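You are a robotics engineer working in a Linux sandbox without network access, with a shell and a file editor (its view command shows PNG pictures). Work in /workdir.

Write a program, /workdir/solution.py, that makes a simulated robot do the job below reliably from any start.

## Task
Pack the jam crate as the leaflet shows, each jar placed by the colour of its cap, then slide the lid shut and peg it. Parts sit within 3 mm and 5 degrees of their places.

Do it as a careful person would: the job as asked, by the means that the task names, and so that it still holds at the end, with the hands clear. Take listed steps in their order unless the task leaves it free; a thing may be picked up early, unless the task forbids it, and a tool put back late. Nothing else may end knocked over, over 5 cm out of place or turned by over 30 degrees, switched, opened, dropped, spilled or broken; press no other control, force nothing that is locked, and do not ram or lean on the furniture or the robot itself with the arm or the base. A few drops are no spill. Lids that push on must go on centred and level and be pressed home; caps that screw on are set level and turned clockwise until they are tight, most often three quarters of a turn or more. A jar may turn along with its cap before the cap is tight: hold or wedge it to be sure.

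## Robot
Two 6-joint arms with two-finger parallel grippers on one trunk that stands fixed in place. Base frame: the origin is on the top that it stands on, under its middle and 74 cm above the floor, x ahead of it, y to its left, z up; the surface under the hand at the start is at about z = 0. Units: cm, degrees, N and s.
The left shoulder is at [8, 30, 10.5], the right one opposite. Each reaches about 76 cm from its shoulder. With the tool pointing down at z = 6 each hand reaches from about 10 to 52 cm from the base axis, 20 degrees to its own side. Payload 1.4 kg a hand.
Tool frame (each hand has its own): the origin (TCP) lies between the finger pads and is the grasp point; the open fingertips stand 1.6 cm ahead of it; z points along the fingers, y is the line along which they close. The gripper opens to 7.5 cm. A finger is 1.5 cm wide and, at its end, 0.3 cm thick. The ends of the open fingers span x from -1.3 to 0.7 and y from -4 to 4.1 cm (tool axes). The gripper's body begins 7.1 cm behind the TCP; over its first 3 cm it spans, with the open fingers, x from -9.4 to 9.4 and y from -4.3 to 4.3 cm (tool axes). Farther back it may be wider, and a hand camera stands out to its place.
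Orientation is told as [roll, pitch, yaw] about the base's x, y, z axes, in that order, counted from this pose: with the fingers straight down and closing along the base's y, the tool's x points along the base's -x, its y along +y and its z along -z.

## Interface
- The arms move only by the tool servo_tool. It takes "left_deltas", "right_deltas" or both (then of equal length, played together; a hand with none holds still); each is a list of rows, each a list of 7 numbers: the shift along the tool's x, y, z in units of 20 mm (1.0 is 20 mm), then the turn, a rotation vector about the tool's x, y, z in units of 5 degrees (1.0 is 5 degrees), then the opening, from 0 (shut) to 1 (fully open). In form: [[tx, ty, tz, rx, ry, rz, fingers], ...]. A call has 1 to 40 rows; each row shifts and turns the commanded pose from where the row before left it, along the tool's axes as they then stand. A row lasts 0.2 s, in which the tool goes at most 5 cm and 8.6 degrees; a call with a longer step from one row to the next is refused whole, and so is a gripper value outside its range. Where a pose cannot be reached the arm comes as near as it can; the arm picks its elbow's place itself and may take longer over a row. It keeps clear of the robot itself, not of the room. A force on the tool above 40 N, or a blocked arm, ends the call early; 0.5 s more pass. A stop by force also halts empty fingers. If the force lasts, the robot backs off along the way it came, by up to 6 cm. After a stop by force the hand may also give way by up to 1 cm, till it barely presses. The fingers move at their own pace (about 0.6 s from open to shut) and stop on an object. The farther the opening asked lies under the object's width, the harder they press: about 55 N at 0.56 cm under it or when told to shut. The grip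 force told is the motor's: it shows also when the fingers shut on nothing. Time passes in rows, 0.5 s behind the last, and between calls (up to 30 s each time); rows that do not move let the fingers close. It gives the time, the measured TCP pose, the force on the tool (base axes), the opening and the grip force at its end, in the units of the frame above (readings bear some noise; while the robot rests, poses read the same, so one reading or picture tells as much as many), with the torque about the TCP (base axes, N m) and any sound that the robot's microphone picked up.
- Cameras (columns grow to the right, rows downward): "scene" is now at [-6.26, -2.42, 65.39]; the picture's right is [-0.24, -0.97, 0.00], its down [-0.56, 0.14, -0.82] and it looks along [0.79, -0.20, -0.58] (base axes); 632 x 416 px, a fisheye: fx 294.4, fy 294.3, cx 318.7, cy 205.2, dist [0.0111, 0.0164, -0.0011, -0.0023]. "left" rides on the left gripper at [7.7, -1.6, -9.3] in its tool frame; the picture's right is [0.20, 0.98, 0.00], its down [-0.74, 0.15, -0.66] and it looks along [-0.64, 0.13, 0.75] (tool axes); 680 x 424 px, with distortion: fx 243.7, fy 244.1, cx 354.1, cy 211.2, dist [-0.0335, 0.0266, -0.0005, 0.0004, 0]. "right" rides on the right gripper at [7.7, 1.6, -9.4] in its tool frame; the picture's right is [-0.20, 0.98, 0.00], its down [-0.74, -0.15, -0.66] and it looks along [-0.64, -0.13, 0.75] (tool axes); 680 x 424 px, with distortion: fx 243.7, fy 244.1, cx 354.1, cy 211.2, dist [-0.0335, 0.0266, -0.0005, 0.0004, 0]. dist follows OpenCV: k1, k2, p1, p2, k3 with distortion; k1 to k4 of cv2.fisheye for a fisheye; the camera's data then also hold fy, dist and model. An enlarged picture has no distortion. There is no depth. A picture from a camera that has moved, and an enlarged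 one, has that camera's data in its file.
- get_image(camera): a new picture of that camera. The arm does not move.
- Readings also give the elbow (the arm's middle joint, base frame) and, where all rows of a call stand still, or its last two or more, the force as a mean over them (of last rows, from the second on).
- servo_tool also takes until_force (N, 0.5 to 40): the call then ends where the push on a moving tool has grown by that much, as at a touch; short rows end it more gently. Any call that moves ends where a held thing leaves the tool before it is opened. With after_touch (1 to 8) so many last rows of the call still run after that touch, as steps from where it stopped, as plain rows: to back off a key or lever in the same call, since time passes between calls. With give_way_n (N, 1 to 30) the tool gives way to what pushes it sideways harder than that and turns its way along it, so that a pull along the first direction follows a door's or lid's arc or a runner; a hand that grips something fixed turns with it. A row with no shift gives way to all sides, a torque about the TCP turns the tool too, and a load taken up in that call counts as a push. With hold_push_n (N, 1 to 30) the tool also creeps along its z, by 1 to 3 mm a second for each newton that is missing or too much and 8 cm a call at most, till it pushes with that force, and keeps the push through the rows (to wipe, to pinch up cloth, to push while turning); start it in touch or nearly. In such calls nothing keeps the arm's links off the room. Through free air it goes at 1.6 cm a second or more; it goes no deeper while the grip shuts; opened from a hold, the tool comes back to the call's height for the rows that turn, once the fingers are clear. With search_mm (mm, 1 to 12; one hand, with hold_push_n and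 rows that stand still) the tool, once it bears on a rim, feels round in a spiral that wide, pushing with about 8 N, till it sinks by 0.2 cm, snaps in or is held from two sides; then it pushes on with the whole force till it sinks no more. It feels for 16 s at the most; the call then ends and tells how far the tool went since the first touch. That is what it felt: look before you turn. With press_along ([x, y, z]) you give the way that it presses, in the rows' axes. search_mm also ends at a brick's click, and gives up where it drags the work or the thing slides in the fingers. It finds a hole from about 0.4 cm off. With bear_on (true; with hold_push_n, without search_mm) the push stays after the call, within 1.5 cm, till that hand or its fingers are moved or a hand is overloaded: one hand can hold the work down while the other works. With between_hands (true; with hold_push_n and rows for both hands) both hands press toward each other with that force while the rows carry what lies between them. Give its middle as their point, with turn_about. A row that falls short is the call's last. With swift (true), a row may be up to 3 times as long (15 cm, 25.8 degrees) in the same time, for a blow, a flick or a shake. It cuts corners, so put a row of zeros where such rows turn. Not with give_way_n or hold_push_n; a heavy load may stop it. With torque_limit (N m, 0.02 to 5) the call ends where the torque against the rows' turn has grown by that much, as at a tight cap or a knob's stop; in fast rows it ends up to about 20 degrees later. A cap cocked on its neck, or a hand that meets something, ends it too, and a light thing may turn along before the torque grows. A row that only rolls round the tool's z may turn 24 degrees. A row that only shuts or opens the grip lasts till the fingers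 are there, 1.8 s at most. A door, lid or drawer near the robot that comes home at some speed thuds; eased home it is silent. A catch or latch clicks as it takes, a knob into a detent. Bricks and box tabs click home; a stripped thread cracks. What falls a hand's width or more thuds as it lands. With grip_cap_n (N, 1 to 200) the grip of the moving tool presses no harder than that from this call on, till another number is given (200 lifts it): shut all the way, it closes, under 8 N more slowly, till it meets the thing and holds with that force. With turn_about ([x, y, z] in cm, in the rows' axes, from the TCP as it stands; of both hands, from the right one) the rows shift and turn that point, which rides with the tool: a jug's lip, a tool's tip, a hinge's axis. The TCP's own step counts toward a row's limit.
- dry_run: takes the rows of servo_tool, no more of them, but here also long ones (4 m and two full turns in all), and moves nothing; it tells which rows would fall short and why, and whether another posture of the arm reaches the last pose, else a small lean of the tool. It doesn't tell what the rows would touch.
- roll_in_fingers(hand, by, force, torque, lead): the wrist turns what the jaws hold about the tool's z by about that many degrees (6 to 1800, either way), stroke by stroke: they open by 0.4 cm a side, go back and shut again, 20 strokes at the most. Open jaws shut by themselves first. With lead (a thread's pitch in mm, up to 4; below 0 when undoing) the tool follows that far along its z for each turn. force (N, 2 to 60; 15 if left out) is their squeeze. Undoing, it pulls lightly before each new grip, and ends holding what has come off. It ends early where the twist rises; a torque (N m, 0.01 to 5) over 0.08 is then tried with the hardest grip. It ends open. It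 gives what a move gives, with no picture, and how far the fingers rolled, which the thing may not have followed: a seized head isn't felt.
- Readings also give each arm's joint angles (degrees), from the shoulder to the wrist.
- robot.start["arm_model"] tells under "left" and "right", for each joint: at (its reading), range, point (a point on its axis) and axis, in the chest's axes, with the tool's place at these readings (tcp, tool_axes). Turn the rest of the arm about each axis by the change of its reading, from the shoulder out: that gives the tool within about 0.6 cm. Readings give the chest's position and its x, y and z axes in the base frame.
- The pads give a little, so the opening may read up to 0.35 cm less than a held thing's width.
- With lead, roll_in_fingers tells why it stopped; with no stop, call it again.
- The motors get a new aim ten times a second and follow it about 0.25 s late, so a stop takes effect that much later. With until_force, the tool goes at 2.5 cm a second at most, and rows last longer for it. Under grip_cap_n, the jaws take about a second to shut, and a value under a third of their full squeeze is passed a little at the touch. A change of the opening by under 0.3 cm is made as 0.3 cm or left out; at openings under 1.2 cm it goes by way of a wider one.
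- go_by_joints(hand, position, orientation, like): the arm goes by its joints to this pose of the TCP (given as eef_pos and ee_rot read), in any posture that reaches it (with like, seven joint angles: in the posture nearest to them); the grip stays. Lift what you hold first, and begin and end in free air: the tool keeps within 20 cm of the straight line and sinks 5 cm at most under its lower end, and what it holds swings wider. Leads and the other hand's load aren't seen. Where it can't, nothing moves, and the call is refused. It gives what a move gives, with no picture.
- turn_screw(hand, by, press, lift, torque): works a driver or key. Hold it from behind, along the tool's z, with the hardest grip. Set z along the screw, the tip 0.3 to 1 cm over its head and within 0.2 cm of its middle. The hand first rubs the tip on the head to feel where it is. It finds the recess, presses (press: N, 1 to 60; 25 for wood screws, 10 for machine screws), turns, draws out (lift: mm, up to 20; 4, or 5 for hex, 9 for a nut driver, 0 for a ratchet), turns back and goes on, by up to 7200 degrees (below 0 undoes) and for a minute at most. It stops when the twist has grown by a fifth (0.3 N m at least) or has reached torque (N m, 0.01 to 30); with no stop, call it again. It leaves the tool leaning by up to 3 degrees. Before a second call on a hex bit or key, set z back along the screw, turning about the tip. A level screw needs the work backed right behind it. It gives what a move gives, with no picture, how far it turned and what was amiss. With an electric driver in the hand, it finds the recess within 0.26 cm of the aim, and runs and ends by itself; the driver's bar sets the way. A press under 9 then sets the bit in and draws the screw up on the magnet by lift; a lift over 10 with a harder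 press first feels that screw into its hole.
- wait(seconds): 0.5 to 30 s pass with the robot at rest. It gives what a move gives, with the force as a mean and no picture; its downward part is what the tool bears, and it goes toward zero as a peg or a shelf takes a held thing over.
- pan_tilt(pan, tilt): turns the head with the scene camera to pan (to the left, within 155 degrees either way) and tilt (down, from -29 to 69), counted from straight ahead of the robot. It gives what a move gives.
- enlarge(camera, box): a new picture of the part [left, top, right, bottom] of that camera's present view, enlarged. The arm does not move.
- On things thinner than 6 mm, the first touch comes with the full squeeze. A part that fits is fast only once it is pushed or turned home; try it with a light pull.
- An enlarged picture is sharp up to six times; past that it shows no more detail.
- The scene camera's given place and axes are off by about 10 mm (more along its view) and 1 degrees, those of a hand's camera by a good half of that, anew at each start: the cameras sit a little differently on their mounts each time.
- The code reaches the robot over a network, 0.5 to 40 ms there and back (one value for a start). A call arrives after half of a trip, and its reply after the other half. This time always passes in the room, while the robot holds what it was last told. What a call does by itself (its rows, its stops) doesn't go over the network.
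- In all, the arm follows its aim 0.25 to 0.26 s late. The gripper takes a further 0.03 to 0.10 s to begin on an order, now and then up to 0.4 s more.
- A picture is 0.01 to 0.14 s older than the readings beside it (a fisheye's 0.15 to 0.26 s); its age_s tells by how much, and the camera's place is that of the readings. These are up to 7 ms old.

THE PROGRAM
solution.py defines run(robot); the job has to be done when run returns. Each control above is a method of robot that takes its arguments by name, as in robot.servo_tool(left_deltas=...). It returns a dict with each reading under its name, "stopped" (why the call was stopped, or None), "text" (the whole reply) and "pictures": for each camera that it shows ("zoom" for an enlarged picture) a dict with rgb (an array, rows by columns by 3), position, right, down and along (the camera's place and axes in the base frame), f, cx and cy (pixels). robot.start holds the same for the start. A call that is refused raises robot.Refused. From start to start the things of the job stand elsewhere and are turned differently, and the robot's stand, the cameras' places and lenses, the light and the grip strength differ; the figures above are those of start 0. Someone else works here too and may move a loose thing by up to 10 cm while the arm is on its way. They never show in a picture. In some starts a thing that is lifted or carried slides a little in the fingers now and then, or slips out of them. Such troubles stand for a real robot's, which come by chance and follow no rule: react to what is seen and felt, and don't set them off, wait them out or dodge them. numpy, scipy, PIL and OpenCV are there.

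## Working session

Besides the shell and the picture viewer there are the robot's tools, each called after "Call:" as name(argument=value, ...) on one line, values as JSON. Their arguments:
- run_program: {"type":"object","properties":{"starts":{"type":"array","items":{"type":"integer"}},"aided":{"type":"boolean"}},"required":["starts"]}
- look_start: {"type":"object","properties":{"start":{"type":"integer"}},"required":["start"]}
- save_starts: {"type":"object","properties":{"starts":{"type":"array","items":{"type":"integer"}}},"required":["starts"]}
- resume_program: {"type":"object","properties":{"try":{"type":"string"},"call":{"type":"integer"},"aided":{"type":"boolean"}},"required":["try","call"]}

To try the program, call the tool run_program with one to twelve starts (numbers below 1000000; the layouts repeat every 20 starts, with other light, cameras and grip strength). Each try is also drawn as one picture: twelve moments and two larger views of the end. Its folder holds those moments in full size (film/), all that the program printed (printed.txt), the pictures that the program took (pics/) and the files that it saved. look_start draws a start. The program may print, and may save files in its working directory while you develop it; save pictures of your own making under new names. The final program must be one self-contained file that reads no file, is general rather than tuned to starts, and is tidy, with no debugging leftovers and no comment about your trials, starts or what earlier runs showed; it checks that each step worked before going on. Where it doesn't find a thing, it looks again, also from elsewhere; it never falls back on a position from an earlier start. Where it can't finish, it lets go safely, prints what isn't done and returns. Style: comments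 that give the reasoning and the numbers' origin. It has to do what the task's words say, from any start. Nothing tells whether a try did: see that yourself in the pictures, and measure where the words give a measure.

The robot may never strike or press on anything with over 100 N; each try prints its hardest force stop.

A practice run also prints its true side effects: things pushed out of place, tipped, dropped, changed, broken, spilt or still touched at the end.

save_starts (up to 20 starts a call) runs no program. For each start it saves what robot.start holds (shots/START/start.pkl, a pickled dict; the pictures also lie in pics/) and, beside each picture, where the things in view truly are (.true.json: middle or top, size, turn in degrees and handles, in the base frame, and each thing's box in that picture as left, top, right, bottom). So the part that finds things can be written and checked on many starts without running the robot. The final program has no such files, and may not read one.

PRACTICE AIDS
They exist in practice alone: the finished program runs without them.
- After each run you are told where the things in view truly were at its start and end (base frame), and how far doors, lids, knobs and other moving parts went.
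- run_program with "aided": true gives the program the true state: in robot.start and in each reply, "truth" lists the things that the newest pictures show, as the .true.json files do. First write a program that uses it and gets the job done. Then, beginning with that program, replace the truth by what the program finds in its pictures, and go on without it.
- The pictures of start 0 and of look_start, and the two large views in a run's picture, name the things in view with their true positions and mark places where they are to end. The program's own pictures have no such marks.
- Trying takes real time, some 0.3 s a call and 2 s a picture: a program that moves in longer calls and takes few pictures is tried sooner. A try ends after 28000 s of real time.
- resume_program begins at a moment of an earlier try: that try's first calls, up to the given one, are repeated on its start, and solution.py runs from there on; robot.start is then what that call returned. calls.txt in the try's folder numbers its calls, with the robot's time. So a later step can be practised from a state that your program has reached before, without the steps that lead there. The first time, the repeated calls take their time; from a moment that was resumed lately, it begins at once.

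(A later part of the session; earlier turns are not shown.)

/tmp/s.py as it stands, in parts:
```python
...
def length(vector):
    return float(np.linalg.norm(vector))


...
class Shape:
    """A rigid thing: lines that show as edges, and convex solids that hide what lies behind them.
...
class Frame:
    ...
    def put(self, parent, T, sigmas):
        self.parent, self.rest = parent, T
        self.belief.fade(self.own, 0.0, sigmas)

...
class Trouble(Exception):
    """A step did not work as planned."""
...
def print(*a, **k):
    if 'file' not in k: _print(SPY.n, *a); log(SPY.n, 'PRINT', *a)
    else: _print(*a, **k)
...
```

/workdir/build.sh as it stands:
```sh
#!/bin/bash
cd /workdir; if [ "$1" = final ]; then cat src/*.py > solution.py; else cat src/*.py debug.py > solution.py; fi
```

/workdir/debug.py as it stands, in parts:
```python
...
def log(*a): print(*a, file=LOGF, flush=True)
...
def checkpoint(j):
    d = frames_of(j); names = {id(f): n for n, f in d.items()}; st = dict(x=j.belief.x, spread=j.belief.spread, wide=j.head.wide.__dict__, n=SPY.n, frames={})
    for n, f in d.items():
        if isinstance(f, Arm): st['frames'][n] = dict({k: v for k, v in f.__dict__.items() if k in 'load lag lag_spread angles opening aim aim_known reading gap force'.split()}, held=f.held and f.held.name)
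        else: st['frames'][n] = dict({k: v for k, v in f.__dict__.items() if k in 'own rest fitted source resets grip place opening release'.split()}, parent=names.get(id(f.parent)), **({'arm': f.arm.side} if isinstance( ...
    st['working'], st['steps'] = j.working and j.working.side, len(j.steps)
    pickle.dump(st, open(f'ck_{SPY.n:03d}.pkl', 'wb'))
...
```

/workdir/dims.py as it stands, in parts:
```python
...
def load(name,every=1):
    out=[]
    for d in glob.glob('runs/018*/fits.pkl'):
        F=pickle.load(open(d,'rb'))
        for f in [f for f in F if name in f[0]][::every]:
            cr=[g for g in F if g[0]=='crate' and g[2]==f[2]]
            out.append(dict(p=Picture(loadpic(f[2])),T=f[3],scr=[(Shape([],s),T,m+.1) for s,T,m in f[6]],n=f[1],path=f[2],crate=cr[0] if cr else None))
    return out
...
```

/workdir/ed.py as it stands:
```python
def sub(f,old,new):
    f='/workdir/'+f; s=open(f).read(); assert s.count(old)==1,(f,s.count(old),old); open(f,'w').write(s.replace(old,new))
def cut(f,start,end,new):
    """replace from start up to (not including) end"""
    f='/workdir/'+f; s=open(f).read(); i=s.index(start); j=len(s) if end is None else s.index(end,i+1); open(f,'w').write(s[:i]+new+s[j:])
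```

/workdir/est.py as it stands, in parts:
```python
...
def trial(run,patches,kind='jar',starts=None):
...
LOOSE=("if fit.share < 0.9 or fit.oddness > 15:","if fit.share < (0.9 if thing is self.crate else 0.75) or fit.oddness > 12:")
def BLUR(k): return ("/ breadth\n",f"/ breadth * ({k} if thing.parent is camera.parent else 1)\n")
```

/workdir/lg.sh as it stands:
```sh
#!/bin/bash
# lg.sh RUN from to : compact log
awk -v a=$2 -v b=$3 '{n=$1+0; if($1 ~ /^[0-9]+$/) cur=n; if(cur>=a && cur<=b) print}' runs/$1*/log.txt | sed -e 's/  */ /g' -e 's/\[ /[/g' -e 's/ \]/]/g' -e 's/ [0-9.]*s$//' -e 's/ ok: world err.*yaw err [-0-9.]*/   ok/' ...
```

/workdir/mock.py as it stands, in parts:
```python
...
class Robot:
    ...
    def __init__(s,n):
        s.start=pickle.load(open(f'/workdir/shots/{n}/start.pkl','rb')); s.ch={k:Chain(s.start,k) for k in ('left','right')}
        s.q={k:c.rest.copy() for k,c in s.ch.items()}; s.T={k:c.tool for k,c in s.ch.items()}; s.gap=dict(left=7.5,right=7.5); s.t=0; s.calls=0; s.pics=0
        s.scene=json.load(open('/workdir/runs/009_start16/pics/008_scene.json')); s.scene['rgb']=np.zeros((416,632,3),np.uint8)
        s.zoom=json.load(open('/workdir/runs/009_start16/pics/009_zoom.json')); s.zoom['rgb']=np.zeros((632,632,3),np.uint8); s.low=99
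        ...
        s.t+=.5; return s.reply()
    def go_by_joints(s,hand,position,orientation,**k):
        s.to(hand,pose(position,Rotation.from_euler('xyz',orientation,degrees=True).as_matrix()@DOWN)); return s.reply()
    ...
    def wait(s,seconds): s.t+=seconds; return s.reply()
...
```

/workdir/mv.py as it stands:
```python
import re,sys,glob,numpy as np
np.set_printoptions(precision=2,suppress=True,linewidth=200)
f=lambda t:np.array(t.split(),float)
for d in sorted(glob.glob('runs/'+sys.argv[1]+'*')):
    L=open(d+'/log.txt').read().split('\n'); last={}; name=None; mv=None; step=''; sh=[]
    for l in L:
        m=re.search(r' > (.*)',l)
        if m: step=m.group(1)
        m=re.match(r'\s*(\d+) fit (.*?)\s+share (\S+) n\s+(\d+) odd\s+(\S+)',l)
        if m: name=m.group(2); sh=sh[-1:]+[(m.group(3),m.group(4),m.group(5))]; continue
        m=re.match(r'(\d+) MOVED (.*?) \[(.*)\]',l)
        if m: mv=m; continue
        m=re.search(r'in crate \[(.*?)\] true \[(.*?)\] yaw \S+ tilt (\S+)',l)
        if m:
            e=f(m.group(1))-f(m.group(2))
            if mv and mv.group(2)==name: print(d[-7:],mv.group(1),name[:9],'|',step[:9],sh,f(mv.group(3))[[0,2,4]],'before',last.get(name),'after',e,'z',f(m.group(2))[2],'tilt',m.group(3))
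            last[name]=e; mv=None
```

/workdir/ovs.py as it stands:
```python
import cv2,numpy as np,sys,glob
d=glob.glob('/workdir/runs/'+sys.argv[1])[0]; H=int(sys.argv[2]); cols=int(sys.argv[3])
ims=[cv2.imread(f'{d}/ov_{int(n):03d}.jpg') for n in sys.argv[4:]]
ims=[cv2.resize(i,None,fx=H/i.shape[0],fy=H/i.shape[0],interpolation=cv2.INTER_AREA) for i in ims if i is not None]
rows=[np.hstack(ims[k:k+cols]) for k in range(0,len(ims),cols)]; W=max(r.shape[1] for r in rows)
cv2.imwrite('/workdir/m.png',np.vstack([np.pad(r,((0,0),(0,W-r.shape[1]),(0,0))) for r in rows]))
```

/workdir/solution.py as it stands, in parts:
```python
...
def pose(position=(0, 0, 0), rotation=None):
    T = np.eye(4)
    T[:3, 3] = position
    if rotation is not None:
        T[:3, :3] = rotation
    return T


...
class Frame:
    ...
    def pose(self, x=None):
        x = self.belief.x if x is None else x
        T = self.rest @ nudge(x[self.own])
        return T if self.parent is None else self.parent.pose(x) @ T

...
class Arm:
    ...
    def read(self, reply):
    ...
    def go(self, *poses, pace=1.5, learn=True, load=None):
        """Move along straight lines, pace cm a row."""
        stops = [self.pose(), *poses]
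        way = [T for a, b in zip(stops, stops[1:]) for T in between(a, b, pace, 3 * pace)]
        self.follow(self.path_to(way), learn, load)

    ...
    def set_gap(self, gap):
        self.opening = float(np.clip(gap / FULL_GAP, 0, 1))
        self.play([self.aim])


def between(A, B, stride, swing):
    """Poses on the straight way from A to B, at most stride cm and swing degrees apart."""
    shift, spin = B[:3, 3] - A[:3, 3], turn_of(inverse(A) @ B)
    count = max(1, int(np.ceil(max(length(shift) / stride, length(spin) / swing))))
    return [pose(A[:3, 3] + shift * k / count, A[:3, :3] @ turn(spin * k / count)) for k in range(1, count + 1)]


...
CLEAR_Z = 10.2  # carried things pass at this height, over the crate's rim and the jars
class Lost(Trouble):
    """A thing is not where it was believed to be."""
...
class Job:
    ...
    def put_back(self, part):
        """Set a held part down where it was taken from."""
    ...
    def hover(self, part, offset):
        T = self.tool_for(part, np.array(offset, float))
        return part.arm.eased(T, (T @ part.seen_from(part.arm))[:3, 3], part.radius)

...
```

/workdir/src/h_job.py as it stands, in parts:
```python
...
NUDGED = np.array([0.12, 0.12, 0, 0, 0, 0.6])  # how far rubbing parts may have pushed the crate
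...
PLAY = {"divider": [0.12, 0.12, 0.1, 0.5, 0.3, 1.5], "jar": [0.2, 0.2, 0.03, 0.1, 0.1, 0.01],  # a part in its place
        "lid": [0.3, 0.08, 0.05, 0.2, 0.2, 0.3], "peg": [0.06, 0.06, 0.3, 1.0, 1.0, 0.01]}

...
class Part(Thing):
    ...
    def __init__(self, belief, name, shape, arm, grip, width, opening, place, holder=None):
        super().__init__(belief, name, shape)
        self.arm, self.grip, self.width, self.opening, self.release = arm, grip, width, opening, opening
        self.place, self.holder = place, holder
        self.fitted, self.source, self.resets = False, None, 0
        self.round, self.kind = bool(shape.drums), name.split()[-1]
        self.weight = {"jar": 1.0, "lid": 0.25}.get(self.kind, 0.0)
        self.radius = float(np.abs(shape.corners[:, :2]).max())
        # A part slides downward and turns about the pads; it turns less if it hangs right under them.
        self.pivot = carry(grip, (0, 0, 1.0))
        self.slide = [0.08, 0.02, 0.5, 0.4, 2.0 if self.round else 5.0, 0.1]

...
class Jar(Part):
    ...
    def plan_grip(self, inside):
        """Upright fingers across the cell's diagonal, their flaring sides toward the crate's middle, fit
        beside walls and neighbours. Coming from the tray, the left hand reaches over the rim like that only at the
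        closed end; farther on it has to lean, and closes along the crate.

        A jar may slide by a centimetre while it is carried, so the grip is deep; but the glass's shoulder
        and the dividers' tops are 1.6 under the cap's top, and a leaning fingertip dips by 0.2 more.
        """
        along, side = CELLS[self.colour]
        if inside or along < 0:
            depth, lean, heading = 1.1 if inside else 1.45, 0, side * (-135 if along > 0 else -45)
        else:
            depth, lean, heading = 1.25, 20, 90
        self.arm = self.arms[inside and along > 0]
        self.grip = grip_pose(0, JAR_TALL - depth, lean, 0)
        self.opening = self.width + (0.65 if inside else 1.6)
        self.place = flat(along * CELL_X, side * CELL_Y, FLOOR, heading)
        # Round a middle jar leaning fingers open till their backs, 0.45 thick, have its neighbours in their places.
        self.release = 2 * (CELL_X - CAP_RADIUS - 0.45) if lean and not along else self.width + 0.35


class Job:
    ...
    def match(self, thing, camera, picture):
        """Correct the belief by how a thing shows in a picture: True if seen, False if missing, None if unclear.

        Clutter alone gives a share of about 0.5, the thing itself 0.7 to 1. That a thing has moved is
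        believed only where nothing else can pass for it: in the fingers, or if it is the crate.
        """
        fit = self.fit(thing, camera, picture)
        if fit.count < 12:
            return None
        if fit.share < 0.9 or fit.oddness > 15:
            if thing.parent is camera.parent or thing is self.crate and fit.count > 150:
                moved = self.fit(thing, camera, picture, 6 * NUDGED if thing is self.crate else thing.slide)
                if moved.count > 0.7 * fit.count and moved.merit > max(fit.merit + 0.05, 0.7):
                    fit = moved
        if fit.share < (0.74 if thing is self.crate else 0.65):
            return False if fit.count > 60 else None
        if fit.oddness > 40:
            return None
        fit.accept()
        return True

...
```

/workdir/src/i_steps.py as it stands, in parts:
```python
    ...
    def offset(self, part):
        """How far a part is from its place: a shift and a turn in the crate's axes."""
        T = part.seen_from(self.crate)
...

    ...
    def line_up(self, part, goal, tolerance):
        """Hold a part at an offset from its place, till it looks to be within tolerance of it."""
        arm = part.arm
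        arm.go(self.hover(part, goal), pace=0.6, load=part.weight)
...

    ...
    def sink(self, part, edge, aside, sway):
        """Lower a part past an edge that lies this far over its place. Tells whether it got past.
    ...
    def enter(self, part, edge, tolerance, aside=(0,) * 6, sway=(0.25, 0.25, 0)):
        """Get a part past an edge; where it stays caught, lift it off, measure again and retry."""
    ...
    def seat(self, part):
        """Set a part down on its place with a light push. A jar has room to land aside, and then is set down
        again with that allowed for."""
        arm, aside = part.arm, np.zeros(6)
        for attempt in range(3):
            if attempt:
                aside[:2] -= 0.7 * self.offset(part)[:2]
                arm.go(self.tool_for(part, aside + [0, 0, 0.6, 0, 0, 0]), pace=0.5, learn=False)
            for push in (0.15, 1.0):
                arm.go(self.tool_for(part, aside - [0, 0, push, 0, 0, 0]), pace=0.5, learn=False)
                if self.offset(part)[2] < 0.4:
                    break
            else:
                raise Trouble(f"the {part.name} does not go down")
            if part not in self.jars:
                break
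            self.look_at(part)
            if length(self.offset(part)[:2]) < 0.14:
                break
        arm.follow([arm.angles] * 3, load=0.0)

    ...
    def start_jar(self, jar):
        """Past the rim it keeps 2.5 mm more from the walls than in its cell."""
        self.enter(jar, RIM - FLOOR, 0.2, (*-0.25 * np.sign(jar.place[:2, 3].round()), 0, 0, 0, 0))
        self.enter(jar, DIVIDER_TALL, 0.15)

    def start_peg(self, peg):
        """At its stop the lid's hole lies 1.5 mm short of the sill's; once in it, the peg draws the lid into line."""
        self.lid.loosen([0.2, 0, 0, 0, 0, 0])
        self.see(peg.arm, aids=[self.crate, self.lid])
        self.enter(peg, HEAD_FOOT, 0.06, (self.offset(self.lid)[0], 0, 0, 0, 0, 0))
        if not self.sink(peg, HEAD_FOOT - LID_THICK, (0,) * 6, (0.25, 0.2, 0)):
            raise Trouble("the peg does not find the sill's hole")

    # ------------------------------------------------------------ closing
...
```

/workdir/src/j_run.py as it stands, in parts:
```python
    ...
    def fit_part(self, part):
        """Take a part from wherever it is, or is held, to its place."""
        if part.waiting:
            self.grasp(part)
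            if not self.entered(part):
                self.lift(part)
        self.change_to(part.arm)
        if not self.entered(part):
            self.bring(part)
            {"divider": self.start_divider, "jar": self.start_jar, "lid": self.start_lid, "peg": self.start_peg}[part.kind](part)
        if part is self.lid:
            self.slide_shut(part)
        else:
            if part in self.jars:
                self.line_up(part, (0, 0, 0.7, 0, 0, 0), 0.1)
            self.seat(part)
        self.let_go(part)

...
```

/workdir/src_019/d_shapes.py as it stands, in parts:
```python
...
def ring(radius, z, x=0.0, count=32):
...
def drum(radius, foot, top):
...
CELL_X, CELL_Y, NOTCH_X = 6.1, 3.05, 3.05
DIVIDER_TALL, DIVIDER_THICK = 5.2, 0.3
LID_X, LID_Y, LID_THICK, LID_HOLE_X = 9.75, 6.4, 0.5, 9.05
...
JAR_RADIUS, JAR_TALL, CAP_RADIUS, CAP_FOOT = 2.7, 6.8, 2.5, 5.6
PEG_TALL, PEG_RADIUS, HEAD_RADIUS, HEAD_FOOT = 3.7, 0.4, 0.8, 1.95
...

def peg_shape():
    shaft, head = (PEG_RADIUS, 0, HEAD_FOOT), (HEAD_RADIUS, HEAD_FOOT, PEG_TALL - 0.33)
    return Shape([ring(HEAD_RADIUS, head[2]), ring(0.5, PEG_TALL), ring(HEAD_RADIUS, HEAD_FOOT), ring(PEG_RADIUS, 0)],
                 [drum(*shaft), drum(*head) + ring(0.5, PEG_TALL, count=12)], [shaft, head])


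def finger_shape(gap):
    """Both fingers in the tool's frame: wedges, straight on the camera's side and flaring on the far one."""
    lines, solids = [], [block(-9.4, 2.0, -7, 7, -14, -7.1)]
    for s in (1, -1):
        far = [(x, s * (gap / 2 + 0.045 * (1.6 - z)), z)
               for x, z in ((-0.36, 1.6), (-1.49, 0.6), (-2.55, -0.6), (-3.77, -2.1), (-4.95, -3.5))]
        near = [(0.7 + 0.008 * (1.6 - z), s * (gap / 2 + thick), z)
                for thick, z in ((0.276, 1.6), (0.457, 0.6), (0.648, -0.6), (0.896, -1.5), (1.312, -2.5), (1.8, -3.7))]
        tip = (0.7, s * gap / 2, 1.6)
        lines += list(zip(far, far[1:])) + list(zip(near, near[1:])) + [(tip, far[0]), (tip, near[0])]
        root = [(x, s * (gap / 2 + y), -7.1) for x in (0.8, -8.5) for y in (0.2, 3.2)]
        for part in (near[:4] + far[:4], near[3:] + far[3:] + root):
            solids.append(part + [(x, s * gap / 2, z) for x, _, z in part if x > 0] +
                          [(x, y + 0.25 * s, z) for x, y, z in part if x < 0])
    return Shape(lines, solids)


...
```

```bash
cd /workdir && cat > est1.py <<'E'
from est import *
S=(33,38,40,41,42,44)
for P in ([LOOSE],[LOOSE,BLUR(3)],[LOOSE,BLUR(3),("CREPT = [0.03, 0.01, 0.05, 0.15, 0.4, 0.05]","CREPT = [0.01, 0.01, 0.02, 0.1, 0.2, 0.05]")],[LOOSE,("CAP_RADIUS + 0.02","CAP_RADIUS + 0.05")]): print(P[1:]); trial('022',P,'e jar',S)
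E
export OMP_NUM_THREADS=1 OPENBLAS_NUM_THREADS=1; time timeout 570 python3 est1.py 2>&1 | tail -30
```

```text
[]
lost []
purple  | [ 0.03  0.01 -0.07] sd [0.05 0.05 0.04] | [ 0.01  0.04 -0.1 ] sd [0.04 0.06 0.02] | [ 0.04 -0.04 -0.04] sd [0.03 0.07 0.04]
blue j  | [-0.03 -0.03 -0.05] sd [0.04 0.06 0.03] | [ 0.02 -0.1  -0.01] sd [0.06 0.06 0.05] | [ 0.   -0.2   0.01] sd [0.06 0.1  0.07]
orange  | [-0.01 -0.04 -0.02] sd [0.05 0.05 0.04] | [ 0.04 -0.1  -0.02] sd [0.03 0.02 0.04] | [-0.01 -0.09  0.02] sd [0.04 0.04 0.06]
rms [0.05 0.12 0.06] worst [(('42', 317, 'blue jar'), array([-0.13, -0.46, -0.  ])), (('42', 312, 'blue jar'), array([-0.1 , -0.39,  0.01])), (('42', 346, 'blue jar'), array([-0.02, -0.3 ,  0.03]))]
[('/ breadth\n', '/ breadth * (3 if thing.parent is camera.parent else 1)\n')]
lost []
purple  | [ 0.03  0.   -0.07] sd [0.05 0.05 0.05] | [ 0.01  0.04 -0.1 ] sd [0.04 0.06 0.02] | [ 0.04 -0.03 -0.05] sd [0.03 0.07 0.03]
blue j  | [-0.03 -0.03 -0.04] sd [0.04 0.06 0.03] | [ 0.02 -0.1  -0.02] sd [0.06 0.06 0.05] | [-0.   -0.17 -0.  ] sd [0.06 0.1  0.08]
orange  | [-0.01 -0.05 -0.02] sd [0.05 0.05 0.04] | [ 0.04 -0.09 -0.02] sd [0.03 0.03 0.04] | [-0.01 -0.08 -0.  ] sd [0.04 0.04 0.06]
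rms [0.05 0.11 0.07] worst [(('42', 317, 'blue jar'), array([-0.14, -0.42, -0.04])), (('42', 312, 'blue jar'), array([-0.12, -0.39, -0.03])), (('42', 346, 'blue jar'), array([-0.02, -0.28,  0.01]))]
[('/ breadth\n', '/ breadth * (3 if thing.parent is camera.parent else 1)\n'), ('CREPT = [0.03, 0.01, 0.05, 0.15, 0.4, 0.05]', 'CREPT = [0.01, 0.01, 0.02, 0.1, 0.2, 0.05]')]
lost []
purple  | [ 0.03  0.01 -0.07] sd [0.05 0.05 0.05] | [ 0.01  0.04 -0.1 ] sd [0.04 0.06 0.02] | [ 0.03 -0.03 -0.05] sd [0.04 0.07 0.03]
blue j  | [-0.03 -0.03 -0.05] sd [0.04 0.06 0.03] | [ 0.02 -0.09 -0.01] sd [0.06 0.06 0.05] | [-0.   -0.16 -0.02] sd [0.06 0.09 0.07]
orange  | [-0.01 -0.04 -0.02] sd [0.05 0.05 0.04] | [ 0.04 -0.09 -0.02] sd [0.03 0.03 0.04] | [-0.01 -0.07 -0.03] sd [0.04 0.04 0.05]
rms [0.05 0.1  0.07] worst [(('42', 317, 'blue jar'), array([-0.14, -0.38, -0.04])), (('42', 312, 'blue jar'), array([-0.12, -0.36, -0.02])), (('42', 346, 'blue jar'), array([-0.03, -0.26,  0.01]))]
[('CAP_RADIUS + 0.02', 'CAP_RADIUS + 0.05')]
lost []
purple  | [ 0.03  0.   -0.07] sd [0.05 0.05 0.04] | [ 0.01  0.04 -0.1 ] sd [0.04 0.06 0.02] | [ 0.04 -0.03 -0.06] sd [0.03 0.06 0.04]
blue j  | [-0.03 -0.03 -0.05] sd [0.04 0.06 0.03] | [ 0.02 -0.09 -0.01] sd [0.06 0.07 0.05] | [-0.   -0.19  0.01] sd [0.06 0.1  0.05]
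orange  | [-0.01 -0.05 -0.02] sd [0.05 0.05 0.04] | [ 0.04 -0.09 -0.02] sd [0.03 0.02 0.04] | [-0.01 -0.08  0.  ] sd [0.04 0.04 0.05]
rms [0.05 0.11 0.06] worst [(('42', 317, 'blue jar'), array([-0.13, -0.46, -0.  ])), (('42', 312, 'blue jar'), array([-0.12, -0.4 ,  0.  ])), (('42', 346, 'blue jar'), array([-0.02, -0.25,  0.01]))]
real	5m5.045s
user	9m12.330s
sys	0m11.649s
```

```bash
cd /workdir && ./lg.sh 022_start42 305 317 | cut -c1-140; python3 ovs.py 022_start42 480 2 307 311 312 316
```

```text
 305 go left [19.26 -3.14 15.58] miss [-0.05 -0.07 -0.08] [0.17 -0.07 0.03] F [1.5 -4.9 0.4] gap 4.86
 sink True offset [-0.2 0.21 7.69 0.07 0.17 0.03] height 7.69
 305 t=417 > line_up blue jar 0.15
 306 go left [19.01 -3.39 13.46] miss [0.01 -0.02 0.02] [-0.11 0.1 0.24] F [1.8 -4.9 -0.3] gap 4.86
 307 fit blue jar share 0.92 n 136 odd 4.3 shift [-0.15 -0.03 0.05 -0.09 0.68 0.01]
   ok in crate [6.13 -3.1 9.62] true [6.15 -2.79 9.7] yaw -56.0 tilt 0
 307 fit crate share 0.86 n 412 odd 3.4 shift [0.1 -0.11 0.01 0.25 -0.05 -0.04]
 307 fit crate share 0.86 n 415 odd 1.2 shift [0.1 -0.14 0.01 0.15 -0.12 -0.09] LOOSE
 308 fit crate share 0.99 n 354 odd 1.2 shift [-0.03 0.12 -0.06 0.05 -0.05 0.06]
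 line_up None offset [-0.03 0.01 5.68 -0.88 -0.15 0.27] height 5.73
 308 t=418 > sink blue jar 5.2 
 309 go left [18.96 -3.42 12.4] miss [-0.14 -0.07 0.12] [-0.11 0.36 0.05] F [2.4 -4. 0.5] gap 4.86
 sink True offset [0.09 -0.18 4.71 -0.36 -0.12 0.05] height 4.73
 309 t=421 > line_up blue jar 0.1
 310 go left [18.96 -3.43 8.5] miss [-0.13 -0.06 0.07] [-0.32 0.21 0.08] F [1.9 -2.6 1.4] gap 4.86
 311 fit blue jar share 0.84 n 51 odd 1.9 shift [-0.1 -0.02 0.05 0.08 0.27 -0.01]
 311 fit blue jar share 0.85 n 51 odd 2.0 shift [-0.21 -0.01 0.08 0.22 0.8 -0.01] LOOSE
   ok in crate [6.19 -3.23 4.72] true [6.25 -2.99 4.8] yaw -56.0 tilt 1
 311 fit crate share 0.79 n 479 odd 21.1 shift [-0. 0.22 -0.08 0.44 0.66 0.35]
 311 fit crate share 0.80 n 478 odd 18.9 shift [-0. 0.22 -0.08 0.42 0.65 0.34] LOOSE
 312 fit crate share 1.00 n 251 odd 2.0 shift [-0.08 -0.02 -0.06 0.04 0.04 -0.21]
 313 go left [19.08 -3.45 8.5] miss [-0.09 0.16 -0.03] [0.41 0.24 0.1] F [0. 0.8 -2.7] gap 4.86
 314 go left [19.08 -3.45 8.5] miss [0. 0.04 0.03] [0.05 0.22 0.15] F [-0.8 -0.4 -1.6] gap 4.86
 line_up None offset [-0.05 -0.03 0.73 -0.22 0.05 0.15] height 0.74
 314 t=426 > seat blue jar
 315 go left [19.08 -3.45 7.65] miss [-0.11 0.12 0.26] [0.26 0.21 0.03] F [0.3 -0.8 3.3] gap 4.86
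 316 fit blue jar share 0.86 n 39 odd 1.3 shift [-0.09 -0.01 0.04 0.05 0.46 -0.01]
 316 fit blue jar share 0.92 n 42 odd 3.6 shift [-0.32 -0.03 0.32 0.19 2.94 -0.01] LOOSE
316 MOVED blue jar [-0.32 -0.03 0.32 0.19 2.94 -0.01]
   ok in crate [5.98 -3.32 4.36] true [6.05 -2.79 4.1] yaw -56.0 tilt 2
 316 fit crate share 0.79 n 472 odd 5.4 shift [0.05 0.06 -0.04 0.06 0.29 0.]
 316 fit crate share 0.79 n 473 odd 3.9 shift [0.05 0.06 -0.04 0.07 0.3 0.] LOOSE
 317 fit crate share 1.00 n 246 odd 1.1 shift [-0.04 -0.01 -0.05 0.03 -0.03 -0.1]
```

View /workdir/m.png

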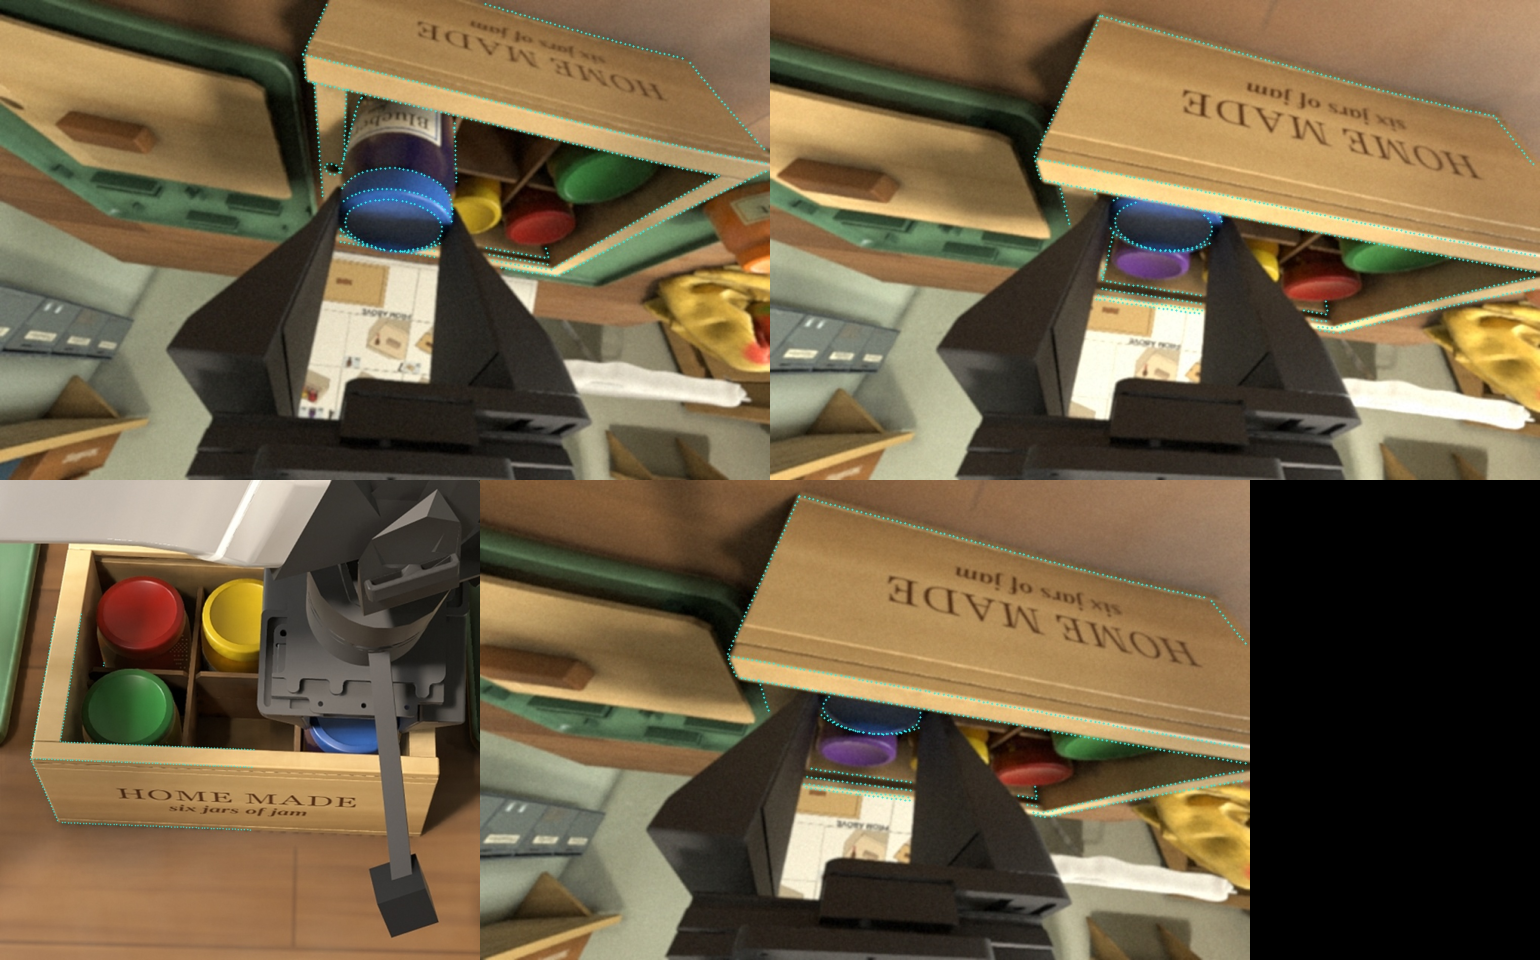

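```bash
cd /workdir && cp -r src src_022 && python3 - <<'E'
from ed import *
cut('src/d_shapes.py','def peg_shape','def finger_shape','''def peg_shape():
    """Dark against the bright wood, it shows about 0.4 mm slimmer and shorter than it is."""
    shaft, head = (PEG_RADIUS - 0.04, 0.04, HEAD_FOOT), (HEAD_RADIUS - 0.04, HEAD_FOOT, PEG_TALL - 0.33)
    top = ring(0.5, PEG_TALL - 0.04)
    return Shape([ring(head[0], head[2]), top, ring(*head[:2]), ring(*shaft[:2])],
                 [drum(shaft[0], 0, HEAD_FOOT), drum(*head) + top[::4]], [shaft, head])


''')
sub('src/h_job.py','"peg": [0.06, 0.06, 0.3, 1.0, 1.0, 0.01]','"peg": [0.06, 0.06, 0.12, 1.0, 1.0, 0.01]')
sub('src/h_job.py','''        if fit.share < 0.9 or fit.oddness > 15:
            if thing.parent is camera.parent or thing is self.crate and fit.count > 150:
                moved = self.fit(thing, camera, picture, 6 * NUDGED if thing is self.crate else thing.slide)
                if moved.count > 0.7 * fit.count and moved.merit > max(fit.merit + 0.05, 0.7):
                    fit = moved
''','''        is_crate = thing is self.crate
        may_move = fit.count > 150 if is_crate else thing.parent is camera.parent
        if may_move and (fit.share < (0.9 if is_crate else 0.75) or fit.oddness > 12):
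            moved = self.fit(thing, camera, picture, 6 * NUDGED if is_crate else thing.slide)
            if moved.count > 0.7 * fit.count and moved.merit > max(fit.merit + 0.05, 0.7):
                fit = moved
''')
sub('src/h_job.py','(0.74 if thing is self.crate else 0.65)','(0.74 if is_crate else 0.65)')
sub('src/h_job.py','''        self.place, self.holder = place, holder
''','''        self.place, self.holder, self.aim = place, holder, np.zeros(6)
''')
sub('src/h_job.py','''        # Round a middle jar leaning fingers open till their backs, 0.45 thick, have its neighbours in their places.
        self.release = 2 * (CELL_X - CAP_RADIUS - 0.45) if lean and not along else self.width + 0.35
''','''        # Over the near wall a leaning hand sees only the cap, and takes the jar to be 1 mm nearer than it is.
        self.aim[1] = -0.1 if lean and side < 0 else 0.0
        # Round a middle jar leaning fingers open till their backs, 0.48 thick, have its neighbours in their places.
        self.release = 2 * (CELL_X - CAP_RADIUS - 0.48) if lean and not along else self.width + 0.35
''')
sub('src/i_steps.py','arm, aside = part.arm, np.zeros(6)','arm, aside = part.arm, part.aim.copy()')
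sub('src/i_steps.py','aside[:2] -= 0.7 * self.offset(part)[:2]','aside[:2] -= 0.7 * (self.offset(part) - part.aim)[:2]')
sub('src/i_steps.py','if length(self.offset(part)[:2]) < 0.14:','if length((self.offset(part) - part.aim)[:2]) < 0.14:')
sub('src/i_steps.py','self.enter(jar, DIVIDER_TALL, 0.15)','self.enter(jar, DIVIDER_TALL, 0.15, jar.aim)')
sub('src/j_run.py','self.line_up(part, (0, 0, 0.7, 0, 0, 0), 0.1)','self.line_up(part, part.aim + (0, 0, 0.7, 0, 0, 0), 0.1)')
sub('src/i_steps.py','''        if not self.sink(peg, HEAD_FOOT - LID_THICK, (0,) * 6, (0.25, 0.2, 0)):
            raise Trouble("the peg does not find the sill's hole")
''','''        if not self.sink(peg, HEAD_FOOT - LID_THICK, (0,) * 6, (0.42, 0.15, 0)):
            raise Trouble("the peg does not find the sill's hole")
        self.lid.put(self.crate, self.lid.place, PLAY["peg"])
''')
sub('debug.py',"'own rest fitted source resets grip place opening release'","'own rest fitted source resets grip place opening release aim'")
E
grep -n "lid.loosen" src/*.py
```

```text
src/i_steps.py:242:        self.lid.loosen([0.2, 0, 0, 0, 0, 0])
```

```bash
cd /workdir && python3 - <<'E'
from ed import *
sub('src/i_steps.py','self.lid.place, PLAY["peg"])','self.lid.place, PLAY["lid"])')
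E
grep -l "left the tool" runs/0*/log.txt | while read f; do echo $f; grep -B3 "STOPPED.*left the tool" $f | grep -v '^   ' | cut -c1-150 | sed -e 's/  */ /g'| tail -3; done; ./lg.sh 020_start37 312 326
```

```text
runs/018_start0/log.txt
 53 fit long divider share 0.90 n 134 odd 65.2 shift [ 1.39 0.29 -0.67 5.31 2.01 -0.54] LOOSE 0.2s
 53 t=89 > bring long divider
54 STOPPED stopped in row 24 (right hand): the held thing left the tool; the commanded pose is now the measured one
runs/018_start6/log.txt
 162 fit purple jar share 0.89 n 155 odd 1.2 shift [-0.11 0.05 0.05 -0.19 0.04 -0.03] LOOSE 0.2s
 164 go left [22.63 21.39 10.4 ] miss [ 0.2 -0.01 -0.14] [-0.12 -0.11 0.16] F [ 1.6 -0.7 -5.1] gap 4.89
165 STOPPED stopped in row 4 (left hand): the held thing left the tool; the commanded pose is now the measured one
runs/020_start33/log.txt
 297 fit green jar share 0.89 n 182 odd 4.0 shift [ 0.13 0.04 0.01 -0.09 0.1 -0.03] 0.2s
 298 t=400 > lift green jar
299 STOPPED stopped in row 5 (left hand): the held thing left the tool; the commanded pose is now the measured one
runs/020_start37/log.txt
319 MOVED blue jar [ 0.12 -0.03 -0.66 -0.36 -0.59 0. ]
 319 t=397 > bring blue jar
320 STOPPED stopped in row 23 (left hand): the held thing left the tool; the commanded pose is now the measured one
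runs/020_start39/log.txt
 331 fit orange jar share 0.93 n 163 odd 1.3 shift [ 0.02 -0. -0.09 -0.02 0.09 0.01] 0.2s
 332 t=429 > lift orange jar
333 STOPPED stopped in row 5 (left hand): the held thing left the tool; the commanded pose is now the measured one
runs/022_start40/log.txt
 156 t=222 > lift red jar
 157 go left [30.72 21.62 9.98] miss [-0.12 0.02 -0.22] [0.12 0.37 0.12] F [ 1. 0.2 -4.7] gap 4.95
158 STOPPED stopped in row 4 (left hand): the held thing left the tool; the commanded pose is now the measured one
 312 go left [32.37 30.49 7.83] miss [-0.02 0.12 -0.2] [0.44 0.38 0.11] F [0.3 -0.1 1.6] gap 6.55
 313 go left [32.37 30.49 7.83] miss [-0. 0.14 -0.06] [0.24 0.09 0.14] F [3.1 -0.7 -0.8] gap 6.55
 314 go left [32.37 30.49 7.83] miss [0.03 0.07 -0.07] [0.24 0.09 -0.06] F [2.2 -0.1 0.2] gap 6.55
 315 fit blue jar share 0.92 n 152 odd 7.5 shift [-0.04 -0.11 -0.04 -0.09 0.43 0.]
   ok in crate [-28.55 9.13 3.72] true [-28.64 9.11 3.8] yaw -55.0 tilt 0
 316 t=394 > lift blue jar
 317 go left [32.39 30.61 10.39] miss [-0.13 0.11 -0.19] [0.08 0.14 0.03] F [-0.3 -0.4 -4.2] gap 4.88
 318 go left [32.26 30.72 17.61] miss [-0.03 -0.03 -0.23] [0.09 0.33 -0.07] F [-3.5 0.3 -6.] gap 4.85
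 319 fit blue jar share 0.83 n 150 odd 79.9 shift [0.07 -0.02 -0.58 -0.18 -0.79 -0.]
 319 fit blue jar share 0.89 n 147 odd 2.2 shift [0.12 -0.03 -0.66 -0.36 -0.59 0.] LOOSE
319 MOVED blue jar [0.12 -0.03 -0.66 -0.36 -0.59 0.]
   ok in crate [-28.76 8.98 12.68] true [-28.93 8.9 12.8] yaw -57.0 tilt 0
 319 t=397 > bring blue jar
320 STOPPED stopped in row 23 (left hand): the held thing left the tool; the commanded pose is now the measured one
320 PRINT Trouble: the left arm stopped: stopped in row 23 (left hand): the held thing left the tool; the commanded pose is now the measured one
 320 t=403 > recover
 321 t=404 > survey
 323 t=410 > seek crate 
 324 fit crate share 0.95 n 978 odd 1.0 shift [0.05 -0.04 -0.05 -0.08 -0.06 -0.09]
 324 t=410 > seek parts tray 
 325 fit parts tray share 0.92 n 506 odd 3.3 shift [-0.23 -0.42 -0.05 -0.18 0.22 0.22]
 325 t=410 > seek lid 
 326 fit lid share 0.89 n 521 odd 1.9 shift [0.12 0.04 -0.05 -0.06 -0.1 0.01]
   ok in crate [24.65 5.88 2.91] true [24.71 5.97 3.] yaw -90.0 tilt 0
 326 t=410 > seek peg 
```

```bash
cd /workdir && cat > scen.py <<'E'


# ---- forced troubles
def _scenario(robot):
    for n in range(20):
        s = pickle.load(open(f'/workdir/shots/{n}/start.pkl', 'rb'))
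        if np.allclose(s['pictures']['scene']['position'], robot.start['pictures']['scene']['position'], atol=0.011) and np.allclose(s['left_eef_pos'], robot.start['left_eef_pos'], atol=0.06): return n
def once(name, test, action, before=False, times=1):
    f, left = getattr(Job, name), [times]
    def g(self, *a, **k):
        hit = left[0] > 0 and test(self, *a)
        if hit: left[0] -= 1
        if hit and before: log(SPY.n, 'PRINT forced', name); r = action(self, *a); return r
        r = f(self, *a, **k)
        if hit: log(SPY.n, 'PRINT forced', name); action(self, *a)
        return r
    setattr(Job, name, g)
def drop(j, p, *a):
    p.arm.set_gap(p.arm.gap + 1.0); p.arm.robot.wait(seconds=0.5); p.arm.go(pose((0, 0, 2.5 * (p.arm.pose()[2, 3] < 14))) @ p.arm.pose()); p.arm.set_gap(0); p.arm.aim_known = False
    raise Trouble('forced drop')
def low_drop(h):
    def act(j, p): p.arm.go(pose((0, 0, h)) @ p.arm.pose(), pace=0.6, learn=False, load=p.weight); drop(j, p)
    return act
def fail(j, p, *a): raise Trouble('forced failure')
def slid(j, p): j.put_back(p); raise Lost('forced slide')
def mid_drop(j, p):
    A, B = p.arm.pose(), j.hover(p, (0, 0, CLEAR_Z - p.place[2, 3], 0, 0, 0)); W = between(A, B, 1, 3); p.arm.go(W[len(W) * 2 // 5]); drop(j, p)
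def named(*names): return lambda j, p, *a: p.name in names
def blind(finder, *names): once(finder, lambda j, t, eye: t.name in names and eye is j.head, lambda *a: False, True, len(names))
_run2 = run
def run(robot):
    n = _scenario(robot); log('0 PRINT scenario', n)
    exec(open('/workdir/scen.txt').read(), globals(), dict(n=n))
    _run2(robot)
E
cat > scen.txt <<'E'
if n == 0: once('lift', named('red jar'), slid); once('lift', named('purple jar'), slid); once('lift', named('peg'), slid); once('lift', named('lid'), slid); once('lift', named('first short divider'), slid)
if n == 1: blind('find_crate', 'crate'); once('lift', named('lid'), low_drop(3.5), True)
if n == 2: blind('find_parts_tray', 'parts tray'); blind('find_jar', 'blue jar'); once('try_grooves', named('lid'), drop)
if n == 3: once('bring', named('lid'), drop)
if n == 4: once('start_jar', named('yellow jar'), fail, True, 9)
if n == 5: once('start_divider', named('long divider'), fail, True, 9)
if n == 6: once('bring', named('purple jar'), drop)
if n == 7: once('bring', named('red jar'), mid_drop, True)
if n == 8: once('lift', named('first short divider'), low_drop(2.0), True)
if n == 9: once('lift', named('peg'), low_drop(2.0), True)
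if n == 10: once('lift', named('long divider'), low_drop(4.0), True)
if n == 11: once('bring', named('green jar'), drop)
E
ls shots | tr '\n' ' '; ./build.sh; python3 mock.py 0 2>&1 | tail -3; cat src/*.py debug.py scen.py > solution.py
```

```text
0 1 10 11 12 13 14 15 16 17 18 19 2 3 4 5 6 7 8 9 402 The crate is packed, shut and pegged.
layout 0 robot time 387 calls 211 pics 191 cpu 19
```

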